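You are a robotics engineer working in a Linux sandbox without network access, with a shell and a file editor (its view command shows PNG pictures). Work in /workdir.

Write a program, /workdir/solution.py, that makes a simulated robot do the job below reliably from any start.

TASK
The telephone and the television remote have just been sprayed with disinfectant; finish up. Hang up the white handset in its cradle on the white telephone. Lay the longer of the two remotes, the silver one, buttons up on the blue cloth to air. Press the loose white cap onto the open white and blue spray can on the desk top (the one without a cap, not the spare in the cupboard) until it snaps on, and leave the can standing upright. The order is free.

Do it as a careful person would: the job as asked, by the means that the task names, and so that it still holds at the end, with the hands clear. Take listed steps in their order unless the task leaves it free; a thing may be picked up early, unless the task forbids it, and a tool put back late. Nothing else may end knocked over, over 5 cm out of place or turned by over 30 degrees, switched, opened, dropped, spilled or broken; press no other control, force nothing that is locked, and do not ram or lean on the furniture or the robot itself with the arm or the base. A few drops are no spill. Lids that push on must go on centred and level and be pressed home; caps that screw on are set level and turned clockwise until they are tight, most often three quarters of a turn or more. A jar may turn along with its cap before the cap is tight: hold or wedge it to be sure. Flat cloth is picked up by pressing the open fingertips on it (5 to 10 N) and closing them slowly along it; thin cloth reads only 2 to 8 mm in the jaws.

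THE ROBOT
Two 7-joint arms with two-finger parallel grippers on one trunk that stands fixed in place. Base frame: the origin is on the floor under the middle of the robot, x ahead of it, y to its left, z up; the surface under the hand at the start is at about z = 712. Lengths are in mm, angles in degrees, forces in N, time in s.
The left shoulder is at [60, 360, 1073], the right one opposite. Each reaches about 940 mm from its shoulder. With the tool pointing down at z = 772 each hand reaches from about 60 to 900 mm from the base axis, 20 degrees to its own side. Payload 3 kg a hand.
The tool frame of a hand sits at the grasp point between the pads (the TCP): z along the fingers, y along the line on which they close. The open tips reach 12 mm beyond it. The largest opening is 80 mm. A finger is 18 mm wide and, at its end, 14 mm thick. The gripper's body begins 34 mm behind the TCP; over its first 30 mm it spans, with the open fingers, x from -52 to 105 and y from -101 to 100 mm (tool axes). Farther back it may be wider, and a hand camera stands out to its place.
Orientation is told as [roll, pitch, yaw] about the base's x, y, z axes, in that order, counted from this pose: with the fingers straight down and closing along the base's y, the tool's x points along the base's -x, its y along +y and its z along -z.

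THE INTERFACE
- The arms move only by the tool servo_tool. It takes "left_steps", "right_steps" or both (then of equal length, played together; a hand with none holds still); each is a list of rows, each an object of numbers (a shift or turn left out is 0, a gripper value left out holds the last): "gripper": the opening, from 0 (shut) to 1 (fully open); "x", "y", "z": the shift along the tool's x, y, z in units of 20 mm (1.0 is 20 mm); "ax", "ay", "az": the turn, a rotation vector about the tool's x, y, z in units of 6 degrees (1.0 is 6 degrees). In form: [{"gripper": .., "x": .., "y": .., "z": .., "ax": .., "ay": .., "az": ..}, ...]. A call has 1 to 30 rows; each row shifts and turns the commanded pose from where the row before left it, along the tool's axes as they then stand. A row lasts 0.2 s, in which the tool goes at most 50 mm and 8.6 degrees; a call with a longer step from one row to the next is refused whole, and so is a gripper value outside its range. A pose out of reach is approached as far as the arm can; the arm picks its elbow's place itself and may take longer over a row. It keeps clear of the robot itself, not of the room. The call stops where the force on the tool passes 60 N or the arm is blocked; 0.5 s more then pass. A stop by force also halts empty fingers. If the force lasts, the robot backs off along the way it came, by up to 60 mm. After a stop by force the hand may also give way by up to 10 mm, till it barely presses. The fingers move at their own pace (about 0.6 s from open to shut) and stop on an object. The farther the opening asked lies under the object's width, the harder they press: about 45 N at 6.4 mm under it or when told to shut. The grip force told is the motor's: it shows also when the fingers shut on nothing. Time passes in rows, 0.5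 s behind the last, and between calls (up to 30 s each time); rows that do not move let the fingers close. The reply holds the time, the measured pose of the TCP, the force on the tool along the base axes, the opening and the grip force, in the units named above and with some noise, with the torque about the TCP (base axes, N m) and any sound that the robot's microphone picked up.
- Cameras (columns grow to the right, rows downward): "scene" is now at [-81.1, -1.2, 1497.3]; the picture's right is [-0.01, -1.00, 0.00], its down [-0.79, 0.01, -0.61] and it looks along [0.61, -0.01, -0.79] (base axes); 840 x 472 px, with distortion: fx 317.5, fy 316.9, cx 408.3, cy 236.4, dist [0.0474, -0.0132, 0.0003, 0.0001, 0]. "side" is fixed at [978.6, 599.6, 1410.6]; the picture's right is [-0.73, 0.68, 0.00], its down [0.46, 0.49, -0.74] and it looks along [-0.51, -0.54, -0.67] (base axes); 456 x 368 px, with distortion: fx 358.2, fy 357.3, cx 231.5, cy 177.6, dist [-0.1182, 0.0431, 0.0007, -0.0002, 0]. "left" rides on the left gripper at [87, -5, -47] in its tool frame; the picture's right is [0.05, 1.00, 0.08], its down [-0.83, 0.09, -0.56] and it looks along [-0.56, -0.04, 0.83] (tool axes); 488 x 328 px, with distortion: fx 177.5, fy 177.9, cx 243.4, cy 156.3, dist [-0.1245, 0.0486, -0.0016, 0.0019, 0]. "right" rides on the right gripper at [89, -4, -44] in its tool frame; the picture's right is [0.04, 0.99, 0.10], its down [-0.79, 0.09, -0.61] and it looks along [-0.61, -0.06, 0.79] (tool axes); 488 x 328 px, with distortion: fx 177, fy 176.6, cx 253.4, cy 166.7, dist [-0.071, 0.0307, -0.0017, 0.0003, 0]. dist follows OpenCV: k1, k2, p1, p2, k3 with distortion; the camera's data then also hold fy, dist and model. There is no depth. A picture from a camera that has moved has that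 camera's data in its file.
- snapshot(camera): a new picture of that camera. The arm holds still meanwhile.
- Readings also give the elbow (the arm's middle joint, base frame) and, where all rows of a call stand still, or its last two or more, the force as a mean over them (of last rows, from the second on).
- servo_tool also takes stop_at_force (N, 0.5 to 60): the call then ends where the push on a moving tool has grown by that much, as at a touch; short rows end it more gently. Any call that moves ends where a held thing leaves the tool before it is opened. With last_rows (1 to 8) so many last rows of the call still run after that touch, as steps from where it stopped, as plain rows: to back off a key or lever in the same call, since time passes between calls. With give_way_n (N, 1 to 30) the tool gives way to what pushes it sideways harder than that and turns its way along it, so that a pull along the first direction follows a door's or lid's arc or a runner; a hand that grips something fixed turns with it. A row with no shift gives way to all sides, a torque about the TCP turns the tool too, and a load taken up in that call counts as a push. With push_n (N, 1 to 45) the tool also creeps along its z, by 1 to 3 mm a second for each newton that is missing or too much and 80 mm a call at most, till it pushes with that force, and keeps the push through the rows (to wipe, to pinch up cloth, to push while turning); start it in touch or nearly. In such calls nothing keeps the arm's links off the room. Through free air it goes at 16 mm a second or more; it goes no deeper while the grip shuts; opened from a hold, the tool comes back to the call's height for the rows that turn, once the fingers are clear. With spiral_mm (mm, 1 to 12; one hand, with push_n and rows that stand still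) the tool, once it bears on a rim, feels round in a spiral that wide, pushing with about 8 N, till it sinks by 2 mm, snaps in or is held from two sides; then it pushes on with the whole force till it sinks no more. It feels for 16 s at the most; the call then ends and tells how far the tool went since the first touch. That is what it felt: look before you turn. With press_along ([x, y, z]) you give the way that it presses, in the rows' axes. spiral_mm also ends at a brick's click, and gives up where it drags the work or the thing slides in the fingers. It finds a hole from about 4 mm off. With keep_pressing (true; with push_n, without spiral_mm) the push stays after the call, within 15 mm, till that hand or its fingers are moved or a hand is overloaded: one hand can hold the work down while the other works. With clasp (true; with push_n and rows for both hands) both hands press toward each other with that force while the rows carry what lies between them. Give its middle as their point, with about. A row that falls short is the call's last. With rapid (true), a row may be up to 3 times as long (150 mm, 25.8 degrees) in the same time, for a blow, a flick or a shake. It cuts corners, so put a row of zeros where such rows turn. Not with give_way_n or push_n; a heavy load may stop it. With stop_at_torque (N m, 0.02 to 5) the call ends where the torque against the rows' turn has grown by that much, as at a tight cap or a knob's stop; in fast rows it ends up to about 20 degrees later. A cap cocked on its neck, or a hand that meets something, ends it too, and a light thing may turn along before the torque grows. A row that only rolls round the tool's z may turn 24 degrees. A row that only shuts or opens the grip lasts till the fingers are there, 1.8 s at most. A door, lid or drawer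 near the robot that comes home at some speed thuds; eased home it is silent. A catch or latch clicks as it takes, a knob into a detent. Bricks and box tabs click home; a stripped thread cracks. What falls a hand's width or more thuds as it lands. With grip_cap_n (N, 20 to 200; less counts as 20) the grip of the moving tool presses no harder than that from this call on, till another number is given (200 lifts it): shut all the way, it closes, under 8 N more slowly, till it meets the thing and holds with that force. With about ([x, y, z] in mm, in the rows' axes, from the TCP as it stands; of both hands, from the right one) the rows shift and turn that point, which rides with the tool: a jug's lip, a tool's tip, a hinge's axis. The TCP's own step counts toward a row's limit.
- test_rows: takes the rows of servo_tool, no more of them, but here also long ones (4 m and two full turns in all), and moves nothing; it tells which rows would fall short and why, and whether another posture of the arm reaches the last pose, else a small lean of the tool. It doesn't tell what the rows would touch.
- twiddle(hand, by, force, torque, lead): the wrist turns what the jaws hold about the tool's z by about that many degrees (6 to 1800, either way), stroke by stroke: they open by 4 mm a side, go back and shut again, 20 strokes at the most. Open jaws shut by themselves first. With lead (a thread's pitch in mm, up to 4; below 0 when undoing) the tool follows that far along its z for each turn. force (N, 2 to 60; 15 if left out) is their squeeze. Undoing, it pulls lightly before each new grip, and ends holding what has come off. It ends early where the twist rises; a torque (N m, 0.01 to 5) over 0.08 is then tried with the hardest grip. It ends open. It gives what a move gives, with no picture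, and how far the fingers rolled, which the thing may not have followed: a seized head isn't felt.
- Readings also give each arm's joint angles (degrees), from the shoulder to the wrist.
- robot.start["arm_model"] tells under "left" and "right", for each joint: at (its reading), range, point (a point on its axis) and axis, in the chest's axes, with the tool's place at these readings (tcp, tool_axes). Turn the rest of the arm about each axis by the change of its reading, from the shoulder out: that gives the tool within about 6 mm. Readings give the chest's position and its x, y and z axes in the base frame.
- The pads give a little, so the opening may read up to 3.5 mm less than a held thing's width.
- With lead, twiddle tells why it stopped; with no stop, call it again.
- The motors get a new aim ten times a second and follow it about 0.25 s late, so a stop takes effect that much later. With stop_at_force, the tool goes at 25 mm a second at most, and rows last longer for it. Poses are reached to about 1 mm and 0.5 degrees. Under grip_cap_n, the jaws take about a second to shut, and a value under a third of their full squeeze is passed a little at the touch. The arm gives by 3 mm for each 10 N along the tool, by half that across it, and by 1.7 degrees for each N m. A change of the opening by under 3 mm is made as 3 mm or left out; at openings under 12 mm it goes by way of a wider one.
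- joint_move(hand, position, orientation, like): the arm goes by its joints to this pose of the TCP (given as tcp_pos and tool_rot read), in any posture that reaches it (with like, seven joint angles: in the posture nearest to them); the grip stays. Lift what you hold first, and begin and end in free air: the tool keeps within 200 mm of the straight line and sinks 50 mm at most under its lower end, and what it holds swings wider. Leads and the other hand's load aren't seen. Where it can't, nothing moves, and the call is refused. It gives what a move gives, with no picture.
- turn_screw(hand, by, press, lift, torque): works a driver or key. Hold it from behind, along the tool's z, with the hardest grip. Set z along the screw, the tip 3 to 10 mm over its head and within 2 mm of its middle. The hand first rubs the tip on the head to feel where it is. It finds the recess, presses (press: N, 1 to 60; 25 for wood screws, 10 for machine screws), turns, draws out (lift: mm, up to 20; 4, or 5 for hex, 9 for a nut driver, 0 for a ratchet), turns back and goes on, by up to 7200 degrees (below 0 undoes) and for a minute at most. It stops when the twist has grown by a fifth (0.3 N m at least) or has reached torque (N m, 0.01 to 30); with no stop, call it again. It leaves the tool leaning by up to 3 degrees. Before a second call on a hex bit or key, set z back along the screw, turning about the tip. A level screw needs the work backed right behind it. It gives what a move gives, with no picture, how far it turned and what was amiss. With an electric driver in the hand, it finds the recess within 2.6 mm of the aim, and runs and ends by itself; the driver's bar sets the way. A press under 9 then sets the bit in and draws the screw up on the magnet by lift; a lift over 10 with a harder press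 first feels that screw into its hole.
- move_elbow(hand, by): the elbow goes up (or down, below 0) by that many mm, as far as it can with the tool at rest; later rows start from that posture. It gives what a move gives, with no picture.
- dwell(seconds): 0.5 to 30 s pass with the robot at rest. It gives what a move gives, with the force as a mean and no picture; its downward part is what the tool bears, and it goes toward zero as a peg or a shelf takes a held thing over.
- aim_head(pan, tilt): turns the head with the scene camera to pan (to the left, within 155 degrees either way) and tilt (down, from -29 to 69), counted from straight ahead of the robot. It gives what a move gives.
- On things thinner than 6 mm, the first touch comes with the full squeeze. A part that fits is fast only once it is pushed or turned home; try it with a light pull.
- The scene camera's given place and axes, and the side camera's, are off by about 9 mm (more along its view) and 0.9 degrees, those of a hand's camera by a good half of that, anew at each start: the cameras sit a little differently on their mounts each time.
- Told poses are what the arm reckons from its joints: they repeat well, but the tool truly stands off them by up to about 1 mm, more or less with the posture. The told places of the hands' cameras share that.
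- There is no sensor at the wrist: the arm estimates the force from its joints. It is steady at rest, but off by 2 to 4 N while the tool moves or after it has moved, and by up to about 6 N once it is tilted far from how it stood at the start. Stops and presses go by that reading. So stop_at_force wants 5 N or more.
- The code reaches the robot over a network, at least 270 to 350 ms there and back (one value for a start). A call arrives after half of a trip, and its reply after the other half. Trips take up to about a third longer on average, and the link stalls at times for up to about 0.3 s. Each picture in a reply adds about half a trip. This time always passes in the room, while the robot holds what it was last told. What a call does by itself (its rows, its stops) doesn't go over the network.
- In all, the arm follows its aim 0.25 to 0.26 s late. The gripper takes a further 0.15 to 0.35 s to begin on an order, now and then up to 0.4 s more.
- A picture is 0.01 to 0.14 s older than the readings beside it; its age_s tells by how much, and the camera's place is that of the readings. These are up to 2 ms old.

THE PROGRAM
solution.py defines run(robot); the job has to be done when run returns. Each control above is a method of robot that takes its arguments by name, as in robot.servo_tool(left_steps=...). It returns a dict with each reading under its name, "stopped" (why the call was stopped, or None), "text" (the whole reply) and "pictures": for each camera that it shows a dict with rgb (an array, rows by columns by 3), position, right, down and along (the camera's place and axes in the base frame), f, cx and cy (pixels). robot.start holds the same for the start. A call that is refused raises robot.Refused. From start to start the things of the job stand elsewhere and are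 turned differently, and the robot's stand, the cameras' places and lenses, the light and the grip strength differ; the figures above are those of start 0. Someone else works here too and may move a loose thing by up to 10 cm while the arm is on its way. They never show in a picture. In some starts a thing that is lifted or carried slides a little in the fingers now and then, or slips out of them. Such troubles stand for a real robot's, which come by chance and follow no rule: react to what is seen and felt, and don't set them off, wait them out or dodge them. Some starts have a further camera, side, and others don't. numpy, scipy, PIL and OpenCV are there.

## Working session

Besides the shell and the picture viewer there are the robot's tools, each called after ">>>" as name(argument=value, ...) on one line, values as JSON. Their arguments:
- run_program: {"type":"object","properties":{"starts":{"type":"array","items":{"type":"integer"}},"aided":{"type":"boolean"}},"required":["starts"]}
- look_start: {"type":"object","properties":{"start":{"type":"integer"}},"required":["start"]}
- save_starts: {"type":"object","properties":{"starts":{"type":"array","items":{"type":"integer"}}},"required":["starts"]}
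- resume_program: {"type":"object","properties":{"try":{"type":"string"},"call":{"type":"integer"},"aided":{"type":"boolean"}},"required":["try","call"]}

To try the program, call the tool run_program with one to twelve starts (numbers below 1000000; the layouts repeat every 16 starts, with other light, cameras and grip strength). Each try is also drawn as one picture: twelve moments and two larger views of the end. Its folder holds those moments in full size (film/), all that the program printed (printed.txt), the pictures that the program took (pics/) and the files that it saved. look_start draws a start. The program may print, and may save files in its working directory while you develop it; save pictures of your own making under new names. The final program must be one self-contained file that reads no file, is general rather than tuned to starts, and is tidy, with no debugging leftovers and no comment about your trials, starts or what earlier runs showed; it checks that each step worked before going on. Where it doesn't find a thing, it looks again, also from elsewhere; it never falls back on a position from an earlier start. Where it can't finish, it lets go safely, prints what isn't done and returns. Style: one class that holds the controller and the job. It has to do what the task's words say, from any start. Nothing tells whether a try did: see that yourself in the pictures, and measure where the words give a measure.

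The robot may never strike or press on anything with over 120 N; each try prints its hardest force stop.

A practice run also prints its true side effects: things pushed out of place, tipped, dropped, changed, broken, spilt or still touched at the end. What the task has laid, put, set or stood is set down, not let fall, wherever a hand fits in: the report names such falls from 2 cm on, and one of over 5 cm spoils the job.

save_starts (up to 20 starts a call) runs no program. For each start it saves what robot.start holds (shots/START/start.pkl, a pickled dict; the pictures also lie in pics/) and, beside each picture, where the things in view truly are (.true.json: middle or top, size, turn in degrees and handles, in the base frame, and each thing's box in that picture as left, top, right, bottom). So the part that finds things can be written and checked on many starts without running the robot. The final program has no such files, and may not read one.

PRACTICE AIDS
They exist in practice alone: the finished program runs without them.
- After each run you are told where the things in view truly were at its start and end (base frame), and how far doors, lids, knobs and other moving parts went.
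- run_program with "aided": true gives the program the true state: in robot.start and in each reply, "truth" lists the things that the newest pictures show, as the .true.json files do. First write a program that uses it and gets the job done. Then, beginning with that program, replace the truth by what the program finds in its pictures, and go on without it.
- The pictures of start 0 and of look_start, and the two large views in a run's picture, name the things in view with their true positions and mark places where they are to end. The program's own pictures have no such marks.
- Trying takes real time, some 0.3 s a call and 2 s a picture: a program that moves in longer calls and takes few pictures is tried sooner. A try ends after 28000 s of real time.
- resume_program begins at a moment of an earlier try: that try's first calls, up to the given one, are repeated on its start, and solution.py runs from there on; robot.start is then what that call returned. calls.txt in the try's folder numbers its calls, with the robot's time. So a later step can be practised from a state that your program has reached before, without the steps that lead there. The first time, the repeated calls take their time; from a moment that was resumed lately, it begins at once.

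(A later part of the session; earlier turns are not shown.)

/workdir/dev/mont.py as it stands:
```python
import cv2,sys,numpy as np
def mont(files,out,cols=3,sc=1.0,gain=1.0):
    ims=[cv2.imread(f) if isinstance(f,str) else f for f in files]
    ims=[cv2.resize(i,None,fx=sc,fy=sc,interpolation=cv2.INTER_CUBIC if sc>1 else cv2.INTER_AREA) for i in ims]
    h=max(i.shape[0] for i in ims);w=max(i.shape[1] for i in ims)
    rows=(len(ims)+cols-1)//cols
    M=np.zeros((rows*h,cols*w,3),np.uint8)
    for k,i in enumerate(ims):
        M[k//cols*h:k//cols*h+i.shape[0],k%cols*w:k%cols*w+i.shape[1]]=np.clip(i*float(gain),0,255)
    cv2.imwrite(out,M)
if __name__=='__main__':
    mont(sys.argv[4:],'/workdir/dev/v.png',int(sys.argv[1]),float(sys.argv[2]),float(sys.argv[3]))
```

>>> run_program(starts=[304,305,306,307,308,309,310,311])

```text
start 304: the program ran to its end; ended at 453 s after 223 calls; force stops 0; side effects: none; picture: runs/047_start304/film.png
truly, at the start (base frame, mm): telephone handset middle [572.0, 95.0, 733.0], turned -55.0 degrees; telephone cradle top [665.0, 323.0, 744.0], turned -91.0 degrees; television remote middle [349.0, -193.0, 723.0], turned 175.0 degrees; blue screen cloth middle [379.0, 176.0, 715.0], its own corners [[455.0, 250.0, 716.0], [309.0, 251.0, 715.0], [307.0, 107.0, 715.0], [452.0, 105.0, 715.0]], 100% lying open; disinfectant spray can middle [635.0, -61.0, 792.0], turned -64.0 degrees; disinfectant spray button middle [635.0, -61.0, 881.0], slid to -0.0 (shut 0.0, open 2.0); black cleaner cap middle [424.0, -405.0, 869.0], turned 174.0 degrees; telephone redial key middle [615.0, 261.0, 746.0], slid to -0.0 (shut 0.0, open 2.0); telephone star key middle [642.0, 265.0, 746.0], slid to -0.0 (shut 0.0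, open 2.0); green fogger cap middle [439.0, 17.0, 838.0], turned -122.0 degrees; telephone number seven key middle [661.0, 265.0, 746.0], slid to -0.0 (shut 0.0, open 2.0); telephone number zero key middle [642.0, 245.0, 746.0], slid to -0.0 (shut 0.0, open 2.0); telephone flash key middle [615.0, 231.0, 746.0], slid to -0.0 (shut 0.0, open 2.0); telephone number eight key middle [661.0, 245.0, 746.0], slid to -0.0 (shut 0.0, open 2.0); telephone number four key middle [680.0, 264.0, 746.0], slid to -0.0 (shut 0.0, open 2.0); telephone hash key middle [641.0, 226.0, 746.0], slid to -0.0 (shut 0.0, open 2.0)
truly, at the end (base frame, mm): telephone handset middle [663.0, 322.0, 765.0], turned -90.0 degrees; telephone cradle top [665.0, 323.0, 744.0], turned -91.0 degrees; television remote middle [379.0, 177.0, 728.0], turned 134.0 degrees; blue screen cloth middle [379.0, 176.0, 715.0], its own corners [[456.0, 251.0, 715.0], [310.0, 252.0, 714.0], [307.0, 107.0, 715.0], [452.0, 104.0, 714.0]], 100% lying open; disinfectant spray can middle [635.0, -61.0, 792.0], turned -69.0 degrees; black cleaner cap middle [424.0, -405.0, 869.0], turned 174.0 degrees; stereo power button middle [489.0, 694.0, 797.0], slid to -0.0 (shut 0.0, open 2.0); stereo source button middle [519.0, 693.0, 797.0], slid to -0.0 (shut 0.0, open 2.0); stereo tuning knob middle [505.0, 748.0, 807.0], turned to 0.0 degrees (shut 0.0, open 270.0); black screen cleaner can middle [424.0, -405.0, 785.0], turned 174.0 degrees; second binder clip lever middle [458.0, -614.0, 733.0], turned to -0.0 degrees (shut 0.0, open 38.0); black dish middle [477.0, -614.0, 733.0], turned 179.0 degrees; binder clip middle [458.0, -609.0, 725.0], turned 5.0 degrees; first binder clip lever middle [497.0, -614.0, 733.0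], turned to -0.0 degrees (shut 0.0, open 38.0)
truly, parts that move: disinfectant spray button slides from 0 (shut) to 2 (open) mm: -0 at the start, -0 to -0 on the way, -0 at the end; telephone redial key slides from 0 (shut) to 2 (open) mm: -0 at the start, -0 to -0 on the way, -0 at the end; telephone star key slides from 0 (shut) to 2 (open) mm: -0 at the start, -0 to -0 on the way, -0 at the end; telephone number seven key slides from 0 (shut) to 2 (open) mm: -0 at the start, -0 to -0 on the way, -0 at the end; telephone number zero key slides from 0 (shut) to 2 (open) mm: -0 at the start, -0 to -0 on the way, -0 at the end; telephone flash key slides from 0 (shut) to 2 (open) mm: -0 at the start, -0 to -0 on the way, -0 at the end; telephone number eight key slides from 0 (shut) to 2 (open) mm: -0 at the start, -0 to -0 on the way, -0 at the end; telephone number four key slides from 0 (shut) to 2 (open) mm: -0 at the start, -0 to -0 on the way, -0 at the end
All done.

start 305: the program ran to its end; ended at 567 s after 270 calls; force stops 0; side effects: none; picture: runs/047_start305/film.png
truly, at the start (base frame, mm): telephone handset middle [640.0, 122.0, 708.0], turned 133.0 degrees; telephone cradle top [647.0, 380.0, 719.0], turned -86.0 degrees; television remote middle [390.0, -123.0, 698.0], turned -11.0 degrees; blue screen cloth middle [380.0, 214.0, 691.0], its own corners [[448.0, 292.0, 691.0], [305.0, 282.0, 690.0], [316.0, 140.0, 690.0], [456.0, 151.0, 690.0]], 100% lying open; disinfectant spray can middle [586.0, -31.0, 766.0], turned -129.0 degrees; disinfectant spray button middle [586.0, -31.0, 853.0], slid to -0.0 (shut 0.0, open 2.0); green fogger cap middle [459.0, 85.0, 811.0], turned -142.0 degrees; green fogger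 can middle [459.0, 85.0, 748.0], turned -142.0 degrees; television remote volume up button middle [449.0, -124.0, 710.0], slid to -0.0 (shut 0.0, open 1.0); television remote volume down button middle [432.0, -121.0, 710.0], slid to -0.0 (shut 0.0, open 1.0); television remote number one button middle [410.0, -114.0, 710.0], slid to -0.0 (shut 0.0, open 1.0); television remote mute button middle [467.0, -149.0, 710.0], slid to -0.0 (shut 0.0, open 1.0); television remote channel up button middle [445.0, -144.0, 710.0], slid to -0.0 (shut 0.0, open 1.0); television remote channel down button middle [428.0, -141.0, 710.0], slid to -0.0 (shut 0.0, open 1.0); television remote number two button middle [408.0, -127.0, 710.0], slid to -0.0 (shut 0.0, open 1.0); television remote number four button middle [393.0, -111.0, 710.0], slid to -0.0 (shut 0.0, open 1.0)
truly, at the end (base frame, mm): telephone handset middle [645.0, 380.0, 740.0], turned -86.0 degrees; telephone cradle top [647.0, 380.0, 719.0], turned -86.0 degrees; television remote middle [380.0, 214.0, 703.0], turned -45.0 degrees; blue screen cloth middle [380.0, 214.0, 690.0], its own corners [[448.0, 292.0, 691.0], [305.0, 281.0, 690.0], [316.0, 141.0, 690.0], [457.0, 151.0, 690.0]], 100% lying open; disinfectant spray can middle [586.0, -31.0, 766.0], turned -129.0 degrees; stereo power button middle [445.0, 728.0, 771.0], slid to -0.0 (shut 0.0, open 2.0); black cleaner cap middle [471.0, -349.0, 841.0], turned 179.0 degrees; stereo source button middle [474.0, 730.0, 771.0], slid to -0.0 (shut 0.0, open 2.0); stereo tuning knob middle [456.0, 782.0, 780.0], turned to 0.0 degrees (shut 0.0, open 270.0)
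truly, parts that move: disinfectant spray button slides from 0 (shut) to 2 (open) mm: -0 at the start, -0 to -0 on the way, -0 at the end; television remote volume up button slides from 0 (shut) to 1 (open) mm: -0 at the start, -0 to -0 on the way, -0 at the end; television remote volume down button slides from 0 (shut) to 1 (open) mm: -0 at the start, -0 to -0 on the way, -0 at the end; television remote number one button slides from 0 (shut) to 1 (open) mm: -0 at the start, -0 to -0 on the way, -0 at the end; television remote mute button slides from 0 (shut) to 1 (open) mm: -0 at the start, -0 to -0 on the way, -0 at the end; television remote channel up button slides from 0 (shut) to 1 (open) mm: -0 at the start, -0 to -0 on the way, -0 at the end; television remote channel down button slides from 0 (shut) to 1 (open) mm: -0 at the start, -0 to -0 on the way, -0 at the end; television remote number two button slides from 0 (shut) to 1 (open) mm: -0 at the start, -0 to -0 on the way, -0 at the end
Trouble: the handset slipped out of the fingers
All done.

start 306: the program ran to its end; ended at 527 s after 261 calls; force stops 0; side effects: none; picture: runs/047_start306/film.png
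truly, at the start (base frame, mm): telephone handset middle [905.0, 147.0, 801.0], turned -8.0 degrees; telephone cradle top [692.0, 112.0, 811.0], turned -89.0 degrees; television remote middle [369.0, -447.0, 788.0], turned -159.0 degrees; blue screen cloth middle [385.0, -58.0, 779.0], its own corners [[465.0, 26.0, 780.0], [306.0, 22.0, 779.0], [309.0, -136.0, 779.0], [467.0, -133.0, 779.0]], 100% lying open; disinfectant spray can middle [722.0, -346.0, 863.0], turned -108.0 degrees; green fogger cap middle [448.0, -231.0, 913.0], turned -139.0 degrees; disinfectant spray button middle [722.0, -346.0, 960.0], slid to -0.0 (shut 0.0, open 3.0); television remote last channel button middle [427.0, -425.0, 801.0], slid to -0.0 (shut 0.0, open 1.0); black cleaner cap middle [453.0, -691.0, 948.0], turned 176.0 degrees; television remote number zero button middle [405.0, -433.0, 801.0], slid to -0.0 (shut 0.0, open 1.0); telephone star key middle [669.0, 48.0, 813.0], slid to -0.0 (shut 0.0, open 2.0); television remote number seven button middle [392.0, -453.0, 801.0], slid to -0.0 (shut 0.0, open 1.0); telephone redial key middle [640.0, 43.0, 813.0], slid to -0.0 (shut 0.0, open 2.0); telephone number seven key middle [690.0, 49.0, 813.0], slid to -0.0 (shut 0.0, open 2.0); television remote number eight button middle [387.0, -440.0, 801.0], slid to -0.0 (shut 0.0, open 1.0); television remote number nine button middle [382.0, -427.0, 801.0], slid to -0.0 (shut 0.0, open 1.0)
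truly, at the end (base frame, mm): telephone handset middle [689.0, 112.0, 834.0], turned -89.0 degrees; telephone cradle top [692.0, 112.0, 811.0], turned -89.0 degrees; television remote middle [365.0, -43.0, 793.0], turned 165.0 degrees; blue screen cloth middle [384.0, -57.0, 779.0], its own corners [[459.0, 30.0, 779.0], [304.0, 22.0, 780.0], [309.0, -136.0, 779.0], [467.0, -130.0, 779.0]], 100% lying open; disinfectant spray can middle [724.0, -347.0, 863.0], turned -108.0 degrees; black cleaner cap middle [453.0, -691.0, 948.0], turned 176.0 degrees; stereo tuning knob middle [503.0, 572.0, 880.0], turned to 0.0 degrees (shut 0.0, open 270.0); stereo power button middle [488.0, 512.0, 869.0], slid to -0.0 (shut 0.0, open 2.0); black screen cleaner can middle [453.0, -691.0, 855.0], turned 176.0 degrees; stereo source button middle [521.0, 513.0, 869.0], slid to -0.0 (shut 0.0, open 2.0); card case lid middle [455.0, -574.0, 787.0], turned to -0.0 degrees (shut 0.0, open 115.0); metal card case middle [456.0, -575.0, 781.0], turned -127.0 degrees; black memory stick middle [494.0, -674.0, 781.0], turned -177.0 degrees; stereo disc lid middle [624.0, 527.0, 870.0], turned to -0.0 degrees (shut 0.0, open 100.0); music disc middle [624.0, 536.0, 860.0], turned -149.0 degrees; stereo middle [626.0, 543.0, 940.0], turned 1.0 degrees
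truly, parts that move: disinfectant spray button slides from 0 (shut) to 3 (open) mm: -0 at the start, -0 to -0 on the way, -0 at the end; television remote last channel button slides from 0 (shut) to 1 (open) mm: -0 at the start, -0 to -0 on the way, -0 at the end; television remote number zero button slides from 0 (shut) to 1 (open) mm: -0 at the start, -0 to -0 on the way, -0 at the end; telephone star key slides from 0 (shut) to 2 (open) mm: -0 at the start, -0 to -0 on the way, -0 at the end; television remote number seven button slides from 0 (shut) to 1 (open) mm: -0 at the start, -0 to -0 on the way, -0 at the end; telephone redial key slides from 0 (shut) to 2 (open) mm: -0 at the start, -0 to -0 on the way, -0 at the end; telephone number seven key slides from 0 (shut) to 2 (open) mm: -0 at the start, -0 to -0 on the way, -0 at the end; television remote number eight button slides from 0 (shut) to 1 (open) mm: -0 at the start, -0 to -0 on the way, -0 at the end
All done.

start 307: the program ran to its end; ended at 878 s after 430 calls; force stops 0; side effects: none; picture: runs/047_start307/film.png
truly, at the start (base frame, mm): telephone handset middle [793.0, -163.0, 734.0], turned -108.0 degrees; telephone cradle top [668.0, 325.0, 745.0], turned -89.0 degrees; television remote middle [371.0, -177.0, 724.0], turned -162.0 degrees; blue screen cloth middle [384.0, 165.0, 716.0], its own corners [[458.0, 243.0, 716.0], [310.0, 239.0, 716.0], [314.0, 93.0, 716.0], [460.0, 96.0, 715.0]], 100% lying open; disinfectant spray can middle [582.0, -136.0, 794.0], turned -20.0 degrees; disinfectant spray button middle [582.0, -136.0, 884.0], slid to -0.0 (shut 0.0, open 2.0); green fogger cap middle [453.0, 22.0, 840.0], turned -128.0 degrees; black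 cleaner cap middle [450.0, -421.0, 872.0], turned 176.0 degrees; green fogger can middle [453.0, 22.0, 776.0], turned -128.0 degrees; television remote last channel button middle [425.0, -159.0, 736.0], slid to -0.0 (shut 0.0, open 1.0); telephone flash key middle [621.0, 229.0, 747.0], slid to -0.0 (shut 0.0, open 2.0); television remote number zero button middle [405.0, -166.0, 736.0], slid to -0.0 (shut 0.0, open 1.0); telephone redial key middle [620.0, 260.0, 747.0], slid to -0.0 (shut 0.0, open 2.0); television remote number seven button middle [392.0, -184.0, 736.0], slid to -0.0 (shut 0.0, open 1.0); telephone hash key middle [648.0, 226.0, 747.0], slid to -0.0 (shut 0.0, open 2.0); television remote number eight button middle [388.0, -171.0, 736.0], slid to -0.0 (shut 0.0, open 1.0)
truly, at the end (base frame, mm): telephone handset middle [667.0, 325.0, 767.0], turned -89.0 degrees; telephone cradle top [668.0, 325.0, 745.0], turned -89.0 degrees; television remote middle [378.0, 155.0, 729.0], turned -120.0 degrees; blue screen cloth middle [384.0, 165.0, 716.0], its own corners [[458.0, 243.0, 717.0], [310.0, 240.0, 716.0], [314.0, 93.0, 715.0], [460.0, 97.0, 715.0]], 100% lying open; disinfectant spray can middle [583.0, -137.0, 794.0], turned -20.0 degrees; black cleaner cap middle [450.0, -421.0, 872.0], turned 176.0 degrees; stereo power button middle [477.0, 694.0, 799.0], slid to -0.0 (shut 0.0, open 2.0); stereo source button middle [508.0, 695.0, 799.0], slid to -0.0 (shut 0.0, open 2.0); stereo tuning knob middle [491.0, 749.0, 809.0], turned to 0.0 degrees (shut 0.0, open 270.0); black screen cleaner can middle [450.0, -421.0, 786.0], turned 176.0 degrees; second binder clip lever middle [492.0, -632.0, 735.0], turned to -0.0 degrees (shut 0.0,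 open 38.0)
truly, parts that move: disinfectant spray button slides from 0 (shut) to 2 (open) mm: -0 at the start, -0 to -0 on the way, -0 at the end; television remote last channel button slides from 0 (shut) to 1 (open) mm: -0 at the start, -0 to -0 on the way, -0 at the end; telephone flash key slides from 0 (shut) to 2 (open) mm: -0 at the start, -0 to -0 on the way, -0 at the end; television remote number zero button slides from 0 (shut) to 1 (open) mm: -0 at the start, -0 to -0 on the way, -0 at the end; telephone redial key slides from 0 (shut) to 2 (open) mm: -0 at the start, -0 to -0 on the way, -0 at the end; television remote number seven button slides from 0 (shut) to 1 (open) mm: -0 at the start, -0 to -0 on the way, -0 at the end; telephone hash key slides from 0 (shut) to 2 (open) mm: -0 at the start, -0 to -0 on the way, -0 at the end; television remote number eight button slides from 0 (shut) to 1 (open) mm: -0 at the start, -0 to -0 on the way, -0 at the end
Trouble: the handset slipped out of the fingers
Trouble: the remote slipped out of the fingers
Trouble: the remote slipped out of the fingers
All done.

start 308: the program ran to its end; ended at 537 s after 258 calls; force stops 0; side effects: none; picture: runs/047_start308/film.png
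truly, at the start (base frame, mm): telephone handset middle [877.0, -158.0, 815.0], turned -151.0 degrees; telephone cradle top [798.0, 206.0, 828.0], turned -85.0 degrees; television remote middle [479.0, -511.0, 804.0], turned 87.0 degrees; blue screen cloth middle [500.0, 15.0, 796.0], its own corners [[576.0, 104.0, 796.0], [416.0, 90.0, 795.0], [429.0, -69.0, 795.0], [588.0, -55.0, 795.0]], 100% lying open; disinfectant spray can middle [667.0, -313.0, 880.0], turned -82.0 degrees; disinfectant spray button middle [667.0, -313.0, 978.0], slid to -0.0 (shut 0.0, open 3.0); black cleaner cap middle [612.0, -616.0, 965.0], turned 180.0 degrees; green fogger cap middle [579.0, -147.0, 931.0], turned -170.0 degrees; television remote volume up button middle [470.0, -445.0, 817.0], slid to -0.0 (shut 0.0, open 1.0); television remote power button middle [471.0, -420.0, 817.0], slid to -0.0 (shut 0.0, open 1.0); television remote channel up button middle [493.0, -447.0, 817.0], slid to -0.0 (shut 0.0, open 1.0); television remote volume down button middle [469.0, -465.0, 817.0], slid to -0.0 (shut 0.0, open 1.0); television remote channel down button middle [492.0, -466.0, 817.0], slid to -0.0 (shut 0.0, open 1.0); telephone redial key middle [750.0, 133.0, 829.0], slid to -0.0 (shut 0.0, open 2.0); telephone flash key middle [753.0, 100.0, 829.0], slid to -0.0 (shut 0.0, open 2.0); coiled handset cord middle [707.0, 59.0, 802.0]
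truly, at the end (base frame, mm): telephone handset middle [797.0, 205.0, 851.0], turned -85.0 degrees; telephone cradle top [798.0, 206.0, 828.0], turned -85.0 degrees; television remote middle [501.0, 14.0, 810.0], turned 139.0 degrees; blue screen cloth middle [500.0, 15.0, 796.0], its own corners [[576.0, 104.0, 796.0], [415.0, 90.0, 795.0], [429.0, -68.0, 795.0], [588.0, -55.0, 795.0]], 100% lying open; disinfectant spray can middle [668.0, -313.0, 880.0], turned -82.0 degrees; black cleaner cap middle [612.0, -616.0, 965.0], turned 180.0 degrees; stereo power button middle [565.0, 594.0, 886.0], slid to -0.0 (shut 0.0, open 2.0); stereo tuning knob middle [577.0, 655.0, 897.0], turned to 0.0 degrees (shut 0.0, open 270.0); stereo source button middle [599.0, 597.0, 886.0], slid to -0.0 (shut 0.0, open 2.0); black screen cleaner can middle [612.0, -616.0, 872.0], turned 180.0 degrees
truly, parts that move: disinfectant spray button slides from 0 (shut) to 3 (open) mm: -0 at the start, -0 to -0 on the way, -0 at the end; television remote volume up button slides from 0 (shut) to 1 (open) mm: -0 at the start, -0 to -0 on the way, -0 at the end; television remote power button slides from 0 (shut) to 1 (open) mm: -0 at the start, -0 to -0 on the way, -0 at the end; television remote channel up button slides from 0 (shut) to 1 (open) mm: -0 at the start, -0 to -0 on the way, -0 at the end; television remote volume down button slides from 0 (shut) to 1 (open) mm: -0 at the start, -0 to -0 on the way, -0 at the end; television remote channel down button slides from 0 (shut) to 1 (open) mm: -0 at the start, -0 to -0 on the way, -0 at the end; telephone redial key slides from 0 (shut) to 2 (open) mm: -0 at the start, -0 to -0 on the way, -0 at the end; telephone flash key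 slides from 0 (shut) to 2 (open) mm: -0 at the start, -0 to -0 on the way, -0 at the end
All done.

start 309: the program ran to its end; ended at 440 s after 216 calls; force stops 0; side effects: none; picture: runs/047_start309/film.png
truly, at the start (base frame, mm): telephone handset middle [492.0, 81.0, 720.0], turned 10.0 degrees; telephone cradle top [618.0, 307.0, 731.0], turned -85.0 degrees; television remote middle [348.0, -214.0, 710.0], turned -178.0 degrees; blue screen cloth middle [351.0, 135.0, 703.0], its own corners [[419.0, 215.0, 703.0], [275.0, 203.0, 702.0], [288.0, 60.0, 702.0], [430.0, 73.0, 702.0]], 100% lying open; disinfectant spray can middle [660.0, -12.0, 778.0], turned -111.0 degrees; black cleaner cap middle [451.0, -431.0, 854.0], turned 180.0 degrees; disinfectant spray button middle [660.0, -12.0, 866.0], slid to -0.0 (shut 0.0, open 2.0); green fogger cap middle [413.0, -10.0, 823.0], turned 179.0 degrees; telephone flash key middle [578.0, 212.0, 732.0], slid to -0.0 (shut 0.0, open 2.0); telephone redial key middle [576.0, 241.0, 732.0], slid to -0.0 (shut 0.0, open 2.0); telephone hash key middle [604.0, 210.0, 732.0], slid to -0.0 (shut 0.0, open 2.0); telephone number zero key middle [603.0, 229.0, 732.0], slid to -0.0 (shut 0.0, open 2.0); telephone star key middle [601.0, 248.0, 732.0], slid to -0.0 (shut 0.0, open 2.0); telephone number nine key middle [623.0, 211.0, 732.0], slid to -0.0 (shut 0.0, open 2.0); telephone number eight key middle [622.0, 230.0, 732.0], slid to -0.0 (shut 0.0, open 2.0); telephone number seven key middle [620.0, 249.0, 732.0], slid to -0.0 (shut 0.0, open 2.0)
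truly, at the end (base frame, mm): telephone handset middle [617.0, 307.0, 752.0], turned -85.0 degrees; telephone cradle top [618.0, 307.0, 731.0], turned -85.0 degrees; television remote middle [348.0, 138.0, 715.0], turned 139.0 degrees; blue screen cloth middle [351.0, 136.0, 702.0], its own corners [[417.0, 220.0, 703.0], [273.0, 203.0, 701.0], [288.0, 60.0, 702.0], [431.0, 76.0, 702.0]], 100% lying open; disinfectant spray can middle [660.0, -12.0, 778.0], turned -111.0 degrees; black cleaner cap middle [451.0, -431.0, 854.0], turned 180.0 degrees; stereo power button middle [410.0, 655.0, 783.0], slid to -0.0 (shut 0.0, open 2.0); stereo tuning knob middle [420.0, 709.0, 793.0], turned to 0.0 degrees (shut 0.0, open 270.0); stereo source button middle [440.0, 657.0, 783.0], slid to -0.0 (shut 0.0, open 2.0); stereo disc lid middle [532.0, 676.0, 784.0], turned to -0.0 degrees (shut 0.0, open 100.0); music disc middle [531.0, 684.0, 775.0], turned -145.0 degrees; black screen cleaner can middle [451.0, -431.0, 771.0], turned 180.0 degrees
truly, parts that move: disinfectant spray button slides from 0 (shut) to 2 (open) mm: -0 at the start, -0 to -0 on the way, -0 at the end; telephone flash key slides from 0 (shut) to 2 (open) mm: -0 at the start, -0 to -0 on the way, -0 at the end; telephone redial key slides from 0 (shut) to 2 (open) mm: -0 at the start, -0 to -0 on the way, -0 at the end; telephone hash key slides from 0 (shut) to 2 (open) mm: -0 at the start, -0 to -0 on the way, -0 at the end; telephone number zero key slides from 0 (shut) to 2 (open) mm: -0 at the start, -0 to -0 on the way, -0 at the end; telephone star key slides from 0 (shut) to 2 (open) mm: -0 at the start, -0 to -0 on the way, -0 at the end; telephone number nine key slides from 0 (shut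) to 2 (open) mm: -0 at the start, -0 to -0 on the way, -0 at the end; telephone number eight key slides from 0 (shut) to 2 (open) mm: -0 at the start, -0 to -0 on the way, -0 at the end
All done.

start 310: the program ran to its end; ended at 469 s after 229 calls; force stops 0; side effects: none; picture: runs/047_start310/film.png
truly, at the start (base frame, mm): telephone handset middle [815.0, 66.0, 804.0], turned -119.0 degrees; telephone cradle top [906.0, 279.0, 817.0], turned -92.0 degrees; television remote middle [562.0, -265.0, 793.0], turned -170.0 degrees; blue screen cloth middle [588.0, 122.0, 785.0], its own corners [[672.0, 203.0, 783.0], [513.0, 207.0, 784.0], [509.0, 47.0, 784.0], [668.0, 43.0, 784.0]], 99% lying open; disinfectant spray can middle [898.0, -63.0, 869.0], turned 120.0 degrees; green fogger cap middle [653.0, -51.0, 919.0], turned -178.0 degrees; television remote number three button middle [540.0, -255.0, 806.0], slid to -0.0 (shut 0.0, open 1.0); television remote channel down button middle [516.0, -262.0, 806.0], slid to -0.0 (shut 0.0, open 1.0); stereo remote back button middle [547.0, -151.0, 803.0], slid to -0.0 (shut 0.0, open 1.0); television remote number two button middle [543.0, -269.0, 806.0], slid to -0.0 (shut 0.0, open 1.0); stereo remote play button middle [526.0, -149.0, 803.0], slid to -0.0 (shut 0.0, open 1.0); television remote channel up button middle [496.0, -265.0, 806.0], slid to -0.0 (shut 0.0, open 1.0); stereo remote next track button middle [548.0, -130.0, 803.0], slid to -0.0 (shut 0.0, open 1.0); television remote volume down button middle [520.0, -284.0, 806.0], slid to -0.0 (shut 0.0, open 1.0); stereo remote stop button middle [527.0, -129.0, 803.0], slid to -0.0 (shut 0.0, open 1.0); stereo remote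 power button middle [504.0, -137.0, 803.0], slid to -0.0 (shut 0.0, open 1.0)
truly, at the end (base frame, mm): telephone handset middle [905.0, 280.0, 840.0], turned -92.0 degrees; telephone cradle top [906.0, 279.0, 817.0], turned -92.0 degrees; television remote middle [584.0, 124.0, 798.0], turned 150.0 degrees; blue screen cloth middle [588.0, 122.0, 785.0], its own corners [[674.0, 201.0, 785.0], [513.0, 207.0, 784.0], [508.0, 47.0, 784.0], [668.0, 43.0, 784.0]], 100% lying open; disinfectant spray can middle [897.0, -64.0, 869.0], turned 121.0 degrees; black cleaner cap middle [629.0, -518.0, 954.0], turned 173.0 degrees; black screen cleaner can middle [629.0, -518.0, 861.0], turned 173.0 degrees; keyboard tick key middle [375.0, -683.0, 711.0], slid to -0.0 (shut 0.0, open 4.0); keyboard tab key middle [354.0, -687.0, 710.0], slid to -0.0 (shut 0.0, open 4.0); keyboard caps key middle [334.0, -688.0, 709.0], slid to -0.0 (shut 0.0, open 4.0); keyboard esc key middle [400.0, -685.0, 713.0], slid to -0.0 (shut 0.0, open 4.0)
truly, parts that move: television remote number three button slides from 0 (shut) to 1 (open) mm: -0 at the start, -0 to -0 on the way, -0 at the end; television remote channel down button slides from 0 (shut) to 1 (open) mm: -0 at the start, -0 to -0 on the way, -0 at the end; stereo remote back button slides from 0 (shut) to 1 (open) mm: -0 at the start, -0 to -0 on the way, -0 at the end; television remote number two button slides from 0 (shut) to 1 (open) mm: -0 at the start, -0 to -0 on the way, -0 at the end; stereo remote play button slides from 0 (shut) to 1 (open) mm: -0 at the start, -0 to -0 on the way, -0 at the end; television remote channel up button slides from 0 (shut) to 1 (open) mm: -0 at the start, -0 to -0 on the way, -0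 at the end; stereo remote next track button slides from 0 (shut) to 1 (open) mm: -0 at the start, -0 to -0 on the way, -0 at the end; television remote volume down button slides from 0 (shut) to 1 (open) mm: -0 at the start, -0 to -0 on the way, -0 at the end
All done.

start 311: the program ran to its end; ended at 450 s after 222 calls; force stops 0; side effects: none; picture: runs/047_start311/film.png
truly, at the start (base frame, mm): telephone handset middle [743.0, -84.0, 805.0], turned -35.0 degrees; telephone cradle top [768.0, 200.0, 817.0], turned -88.0 degrees; television remote middle [442.0, -341.0, 794.0], turned -156.0 degrees; blue screen cloth middle [462.0, 23.0, 786.0], its own corners [[542.0, 108.0, 786.0], [381.0, 101.0, 785.0], [388.0, -57.0, 785.0], [546.0, -51.0, 785.0]], 100% lying open; disinfectant spray can middle [796.0, -264.0, 869.0], turned -69.0 degrees; green fogger cap middle [548.0, -131.0, 920.0], turned 171.0 degrees; telephone redial key middle [717.0, 129.0, 819.0], slid to -0.0 (shut 0.0, open 2.0); telephone star key middle [746.0, 135.0, 819.0], slid to -0.0 (shut 0.0, open 2.0); telephone flash key middle [719.0, 96.0, 819.0], slid to -0.0 (shut 0.0, open 2.0); telephone number zero key middle [747.0, 113.0, 819.0], slid to -0.0 (shut 0.0, open 2.0); telephone number seven key middle [767.0, 135.0, 819.0], slid to -0.0 (shut 0.0, open 2.0); green fogger can middle [548.0, -131.0, 850.0], turned 171.0 degrees; telephone hash key middle [748.0, 92.0, 819.0], slid to -0.0 (shut 0.0, open 2.0); television remote last channel button middle [499.0, -316.0, 807.0], slid to -0.0 (shut 0.0, open 1.0); telephone number eight key middle [768.0, 114.0, 819.0], slid to -0.0 (shut 0.0, open 2.0); telephone number four key middle [788.0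, 136.0, 819.0], slid to -0.0 (shut 0.0, open 2.0)
truly, at the end (base frame, mm): telephone handset middle [768.0, 200.0, 840.0], turned -88.0 degrees; telephone cradle top [768.0, 200.0, 817.0], turned -88.0 degrees; television remote middle [464.0, 23.0, 799.0], turned -133.0 degrees; blue screen cloth middle [462.0, 23.0, 785.0], its own corners [[541.0, 112.0, 785.0], [381.0, 101.0, 785.0], [388.0, -57.0, 785.0], [547.0, -49.0, 785.0]], 100% lying open; disinfectant spray can middle [797.0, -263.0, 869.0], turned -69.0 degrees; black cleaner cap middle [544.0, -612.0, 954.0], turned 177.0 degrees; stereo power button middle [554.0, 597.0, 875.0], slid to -0.0 (shut 0.0, open 2.0); stereo tuning knob middle [569.0, 657.0, 886.0], turned to 0.0 degrees (shut 0.0, open 270.0); black screen cleaner can middle [544.0, -612.0, 862.0], turned 177.0 degrees; stereo source button middle [588.0, 598.0, 875.0], slid to -0.0 (shut 0.0, open 2.0); card case lid middle [544.0, -495.0, 793.0], turned to -0.0 degrees (shut 0.0, open 115.0); metal card case middle [544.0, -496.0, 787.0], turned -126.0 degrees; black memory stick middle [585.0, -594.0, 787.0], turned -176.0 degrees
truly, parts that move: telephone redial key slides from 0 (shut) to 2 (open) mm: -0 at the start, -0 to -0 on the way, -0 at the end; telephone star key slides from 0 (shut) to 2 (open) mm: -0 at the start, -0 to -0 on the way, -0 at the end; telephone flash key slides from 0 (shut) to 2 (open) mm: -0 at the start, -0 to -0 on the way, -0 at the end; telephone number zero key slides from 0 (shut) to 2 (open) mm: -0 at the start, -0 to -0 on the way, -0 at the end; telephone number seven key slides from 0 (shut) to 2 (open) mm: -0 at the start, -0 to -0 on the way, -0 at the end; telephone hash key slides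 from 0 (shut) to 2 (open) mm: -0 at the start, -0 to -0 on the way, -0 at the end; television remote last channel button slides from 0 (shut) to 1 (open) mm: -0 at the start, -0 to -0 on the way, -0 at the end; telephone number eight key slides from 0 (shut) to 2 (open) mm: -0 at the start, -0 to -0 on the way, -0 at the end
All done.
```

```bash
cd /workdir/dev; cat ends.py; python ends.py 047; ls ../runs/047_start307 ../runs/047_start307/film
```

```text
# ends.py run-prefixes... : last head picture of each try, cropped to the work area
import sys,glob,cv2,numpy as np
from mont import mont
ims=[]
for p in sys.argv[1:]:
    for d in sorted(glob.glob(f'/workdir/runs/{p}_start*')):
        f=max(glob.glob(d+'/pics/*_scene.png'),key=lambda f:int(f.split('/')[-1].split('_')[0])); i=cv2.imread(f)[90:330,300:660].astype(np.float32)
        i=np.clip(i*235/np.percentile(i,99.5),0,255).astype(np.uint8).copy(); cv2.putText(i,d.split('/')[-1],(5,15),0,0.5,(0,255,255),1); ims.append(i)
mont(ims,'v.png',4,1.1)
../runs/047_start307:
calls.txt
film
film.png
pics
printed.txt
solution.py

../runs/047_start307/film:
00_0s.png
01_29s.png
02_77s.png
03_139s.png
04_195s.png
05_277s.png
06_407s.png
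07_537s.png
08_638s.png
09_719s.png
10_811s.png
11_878s.png
```

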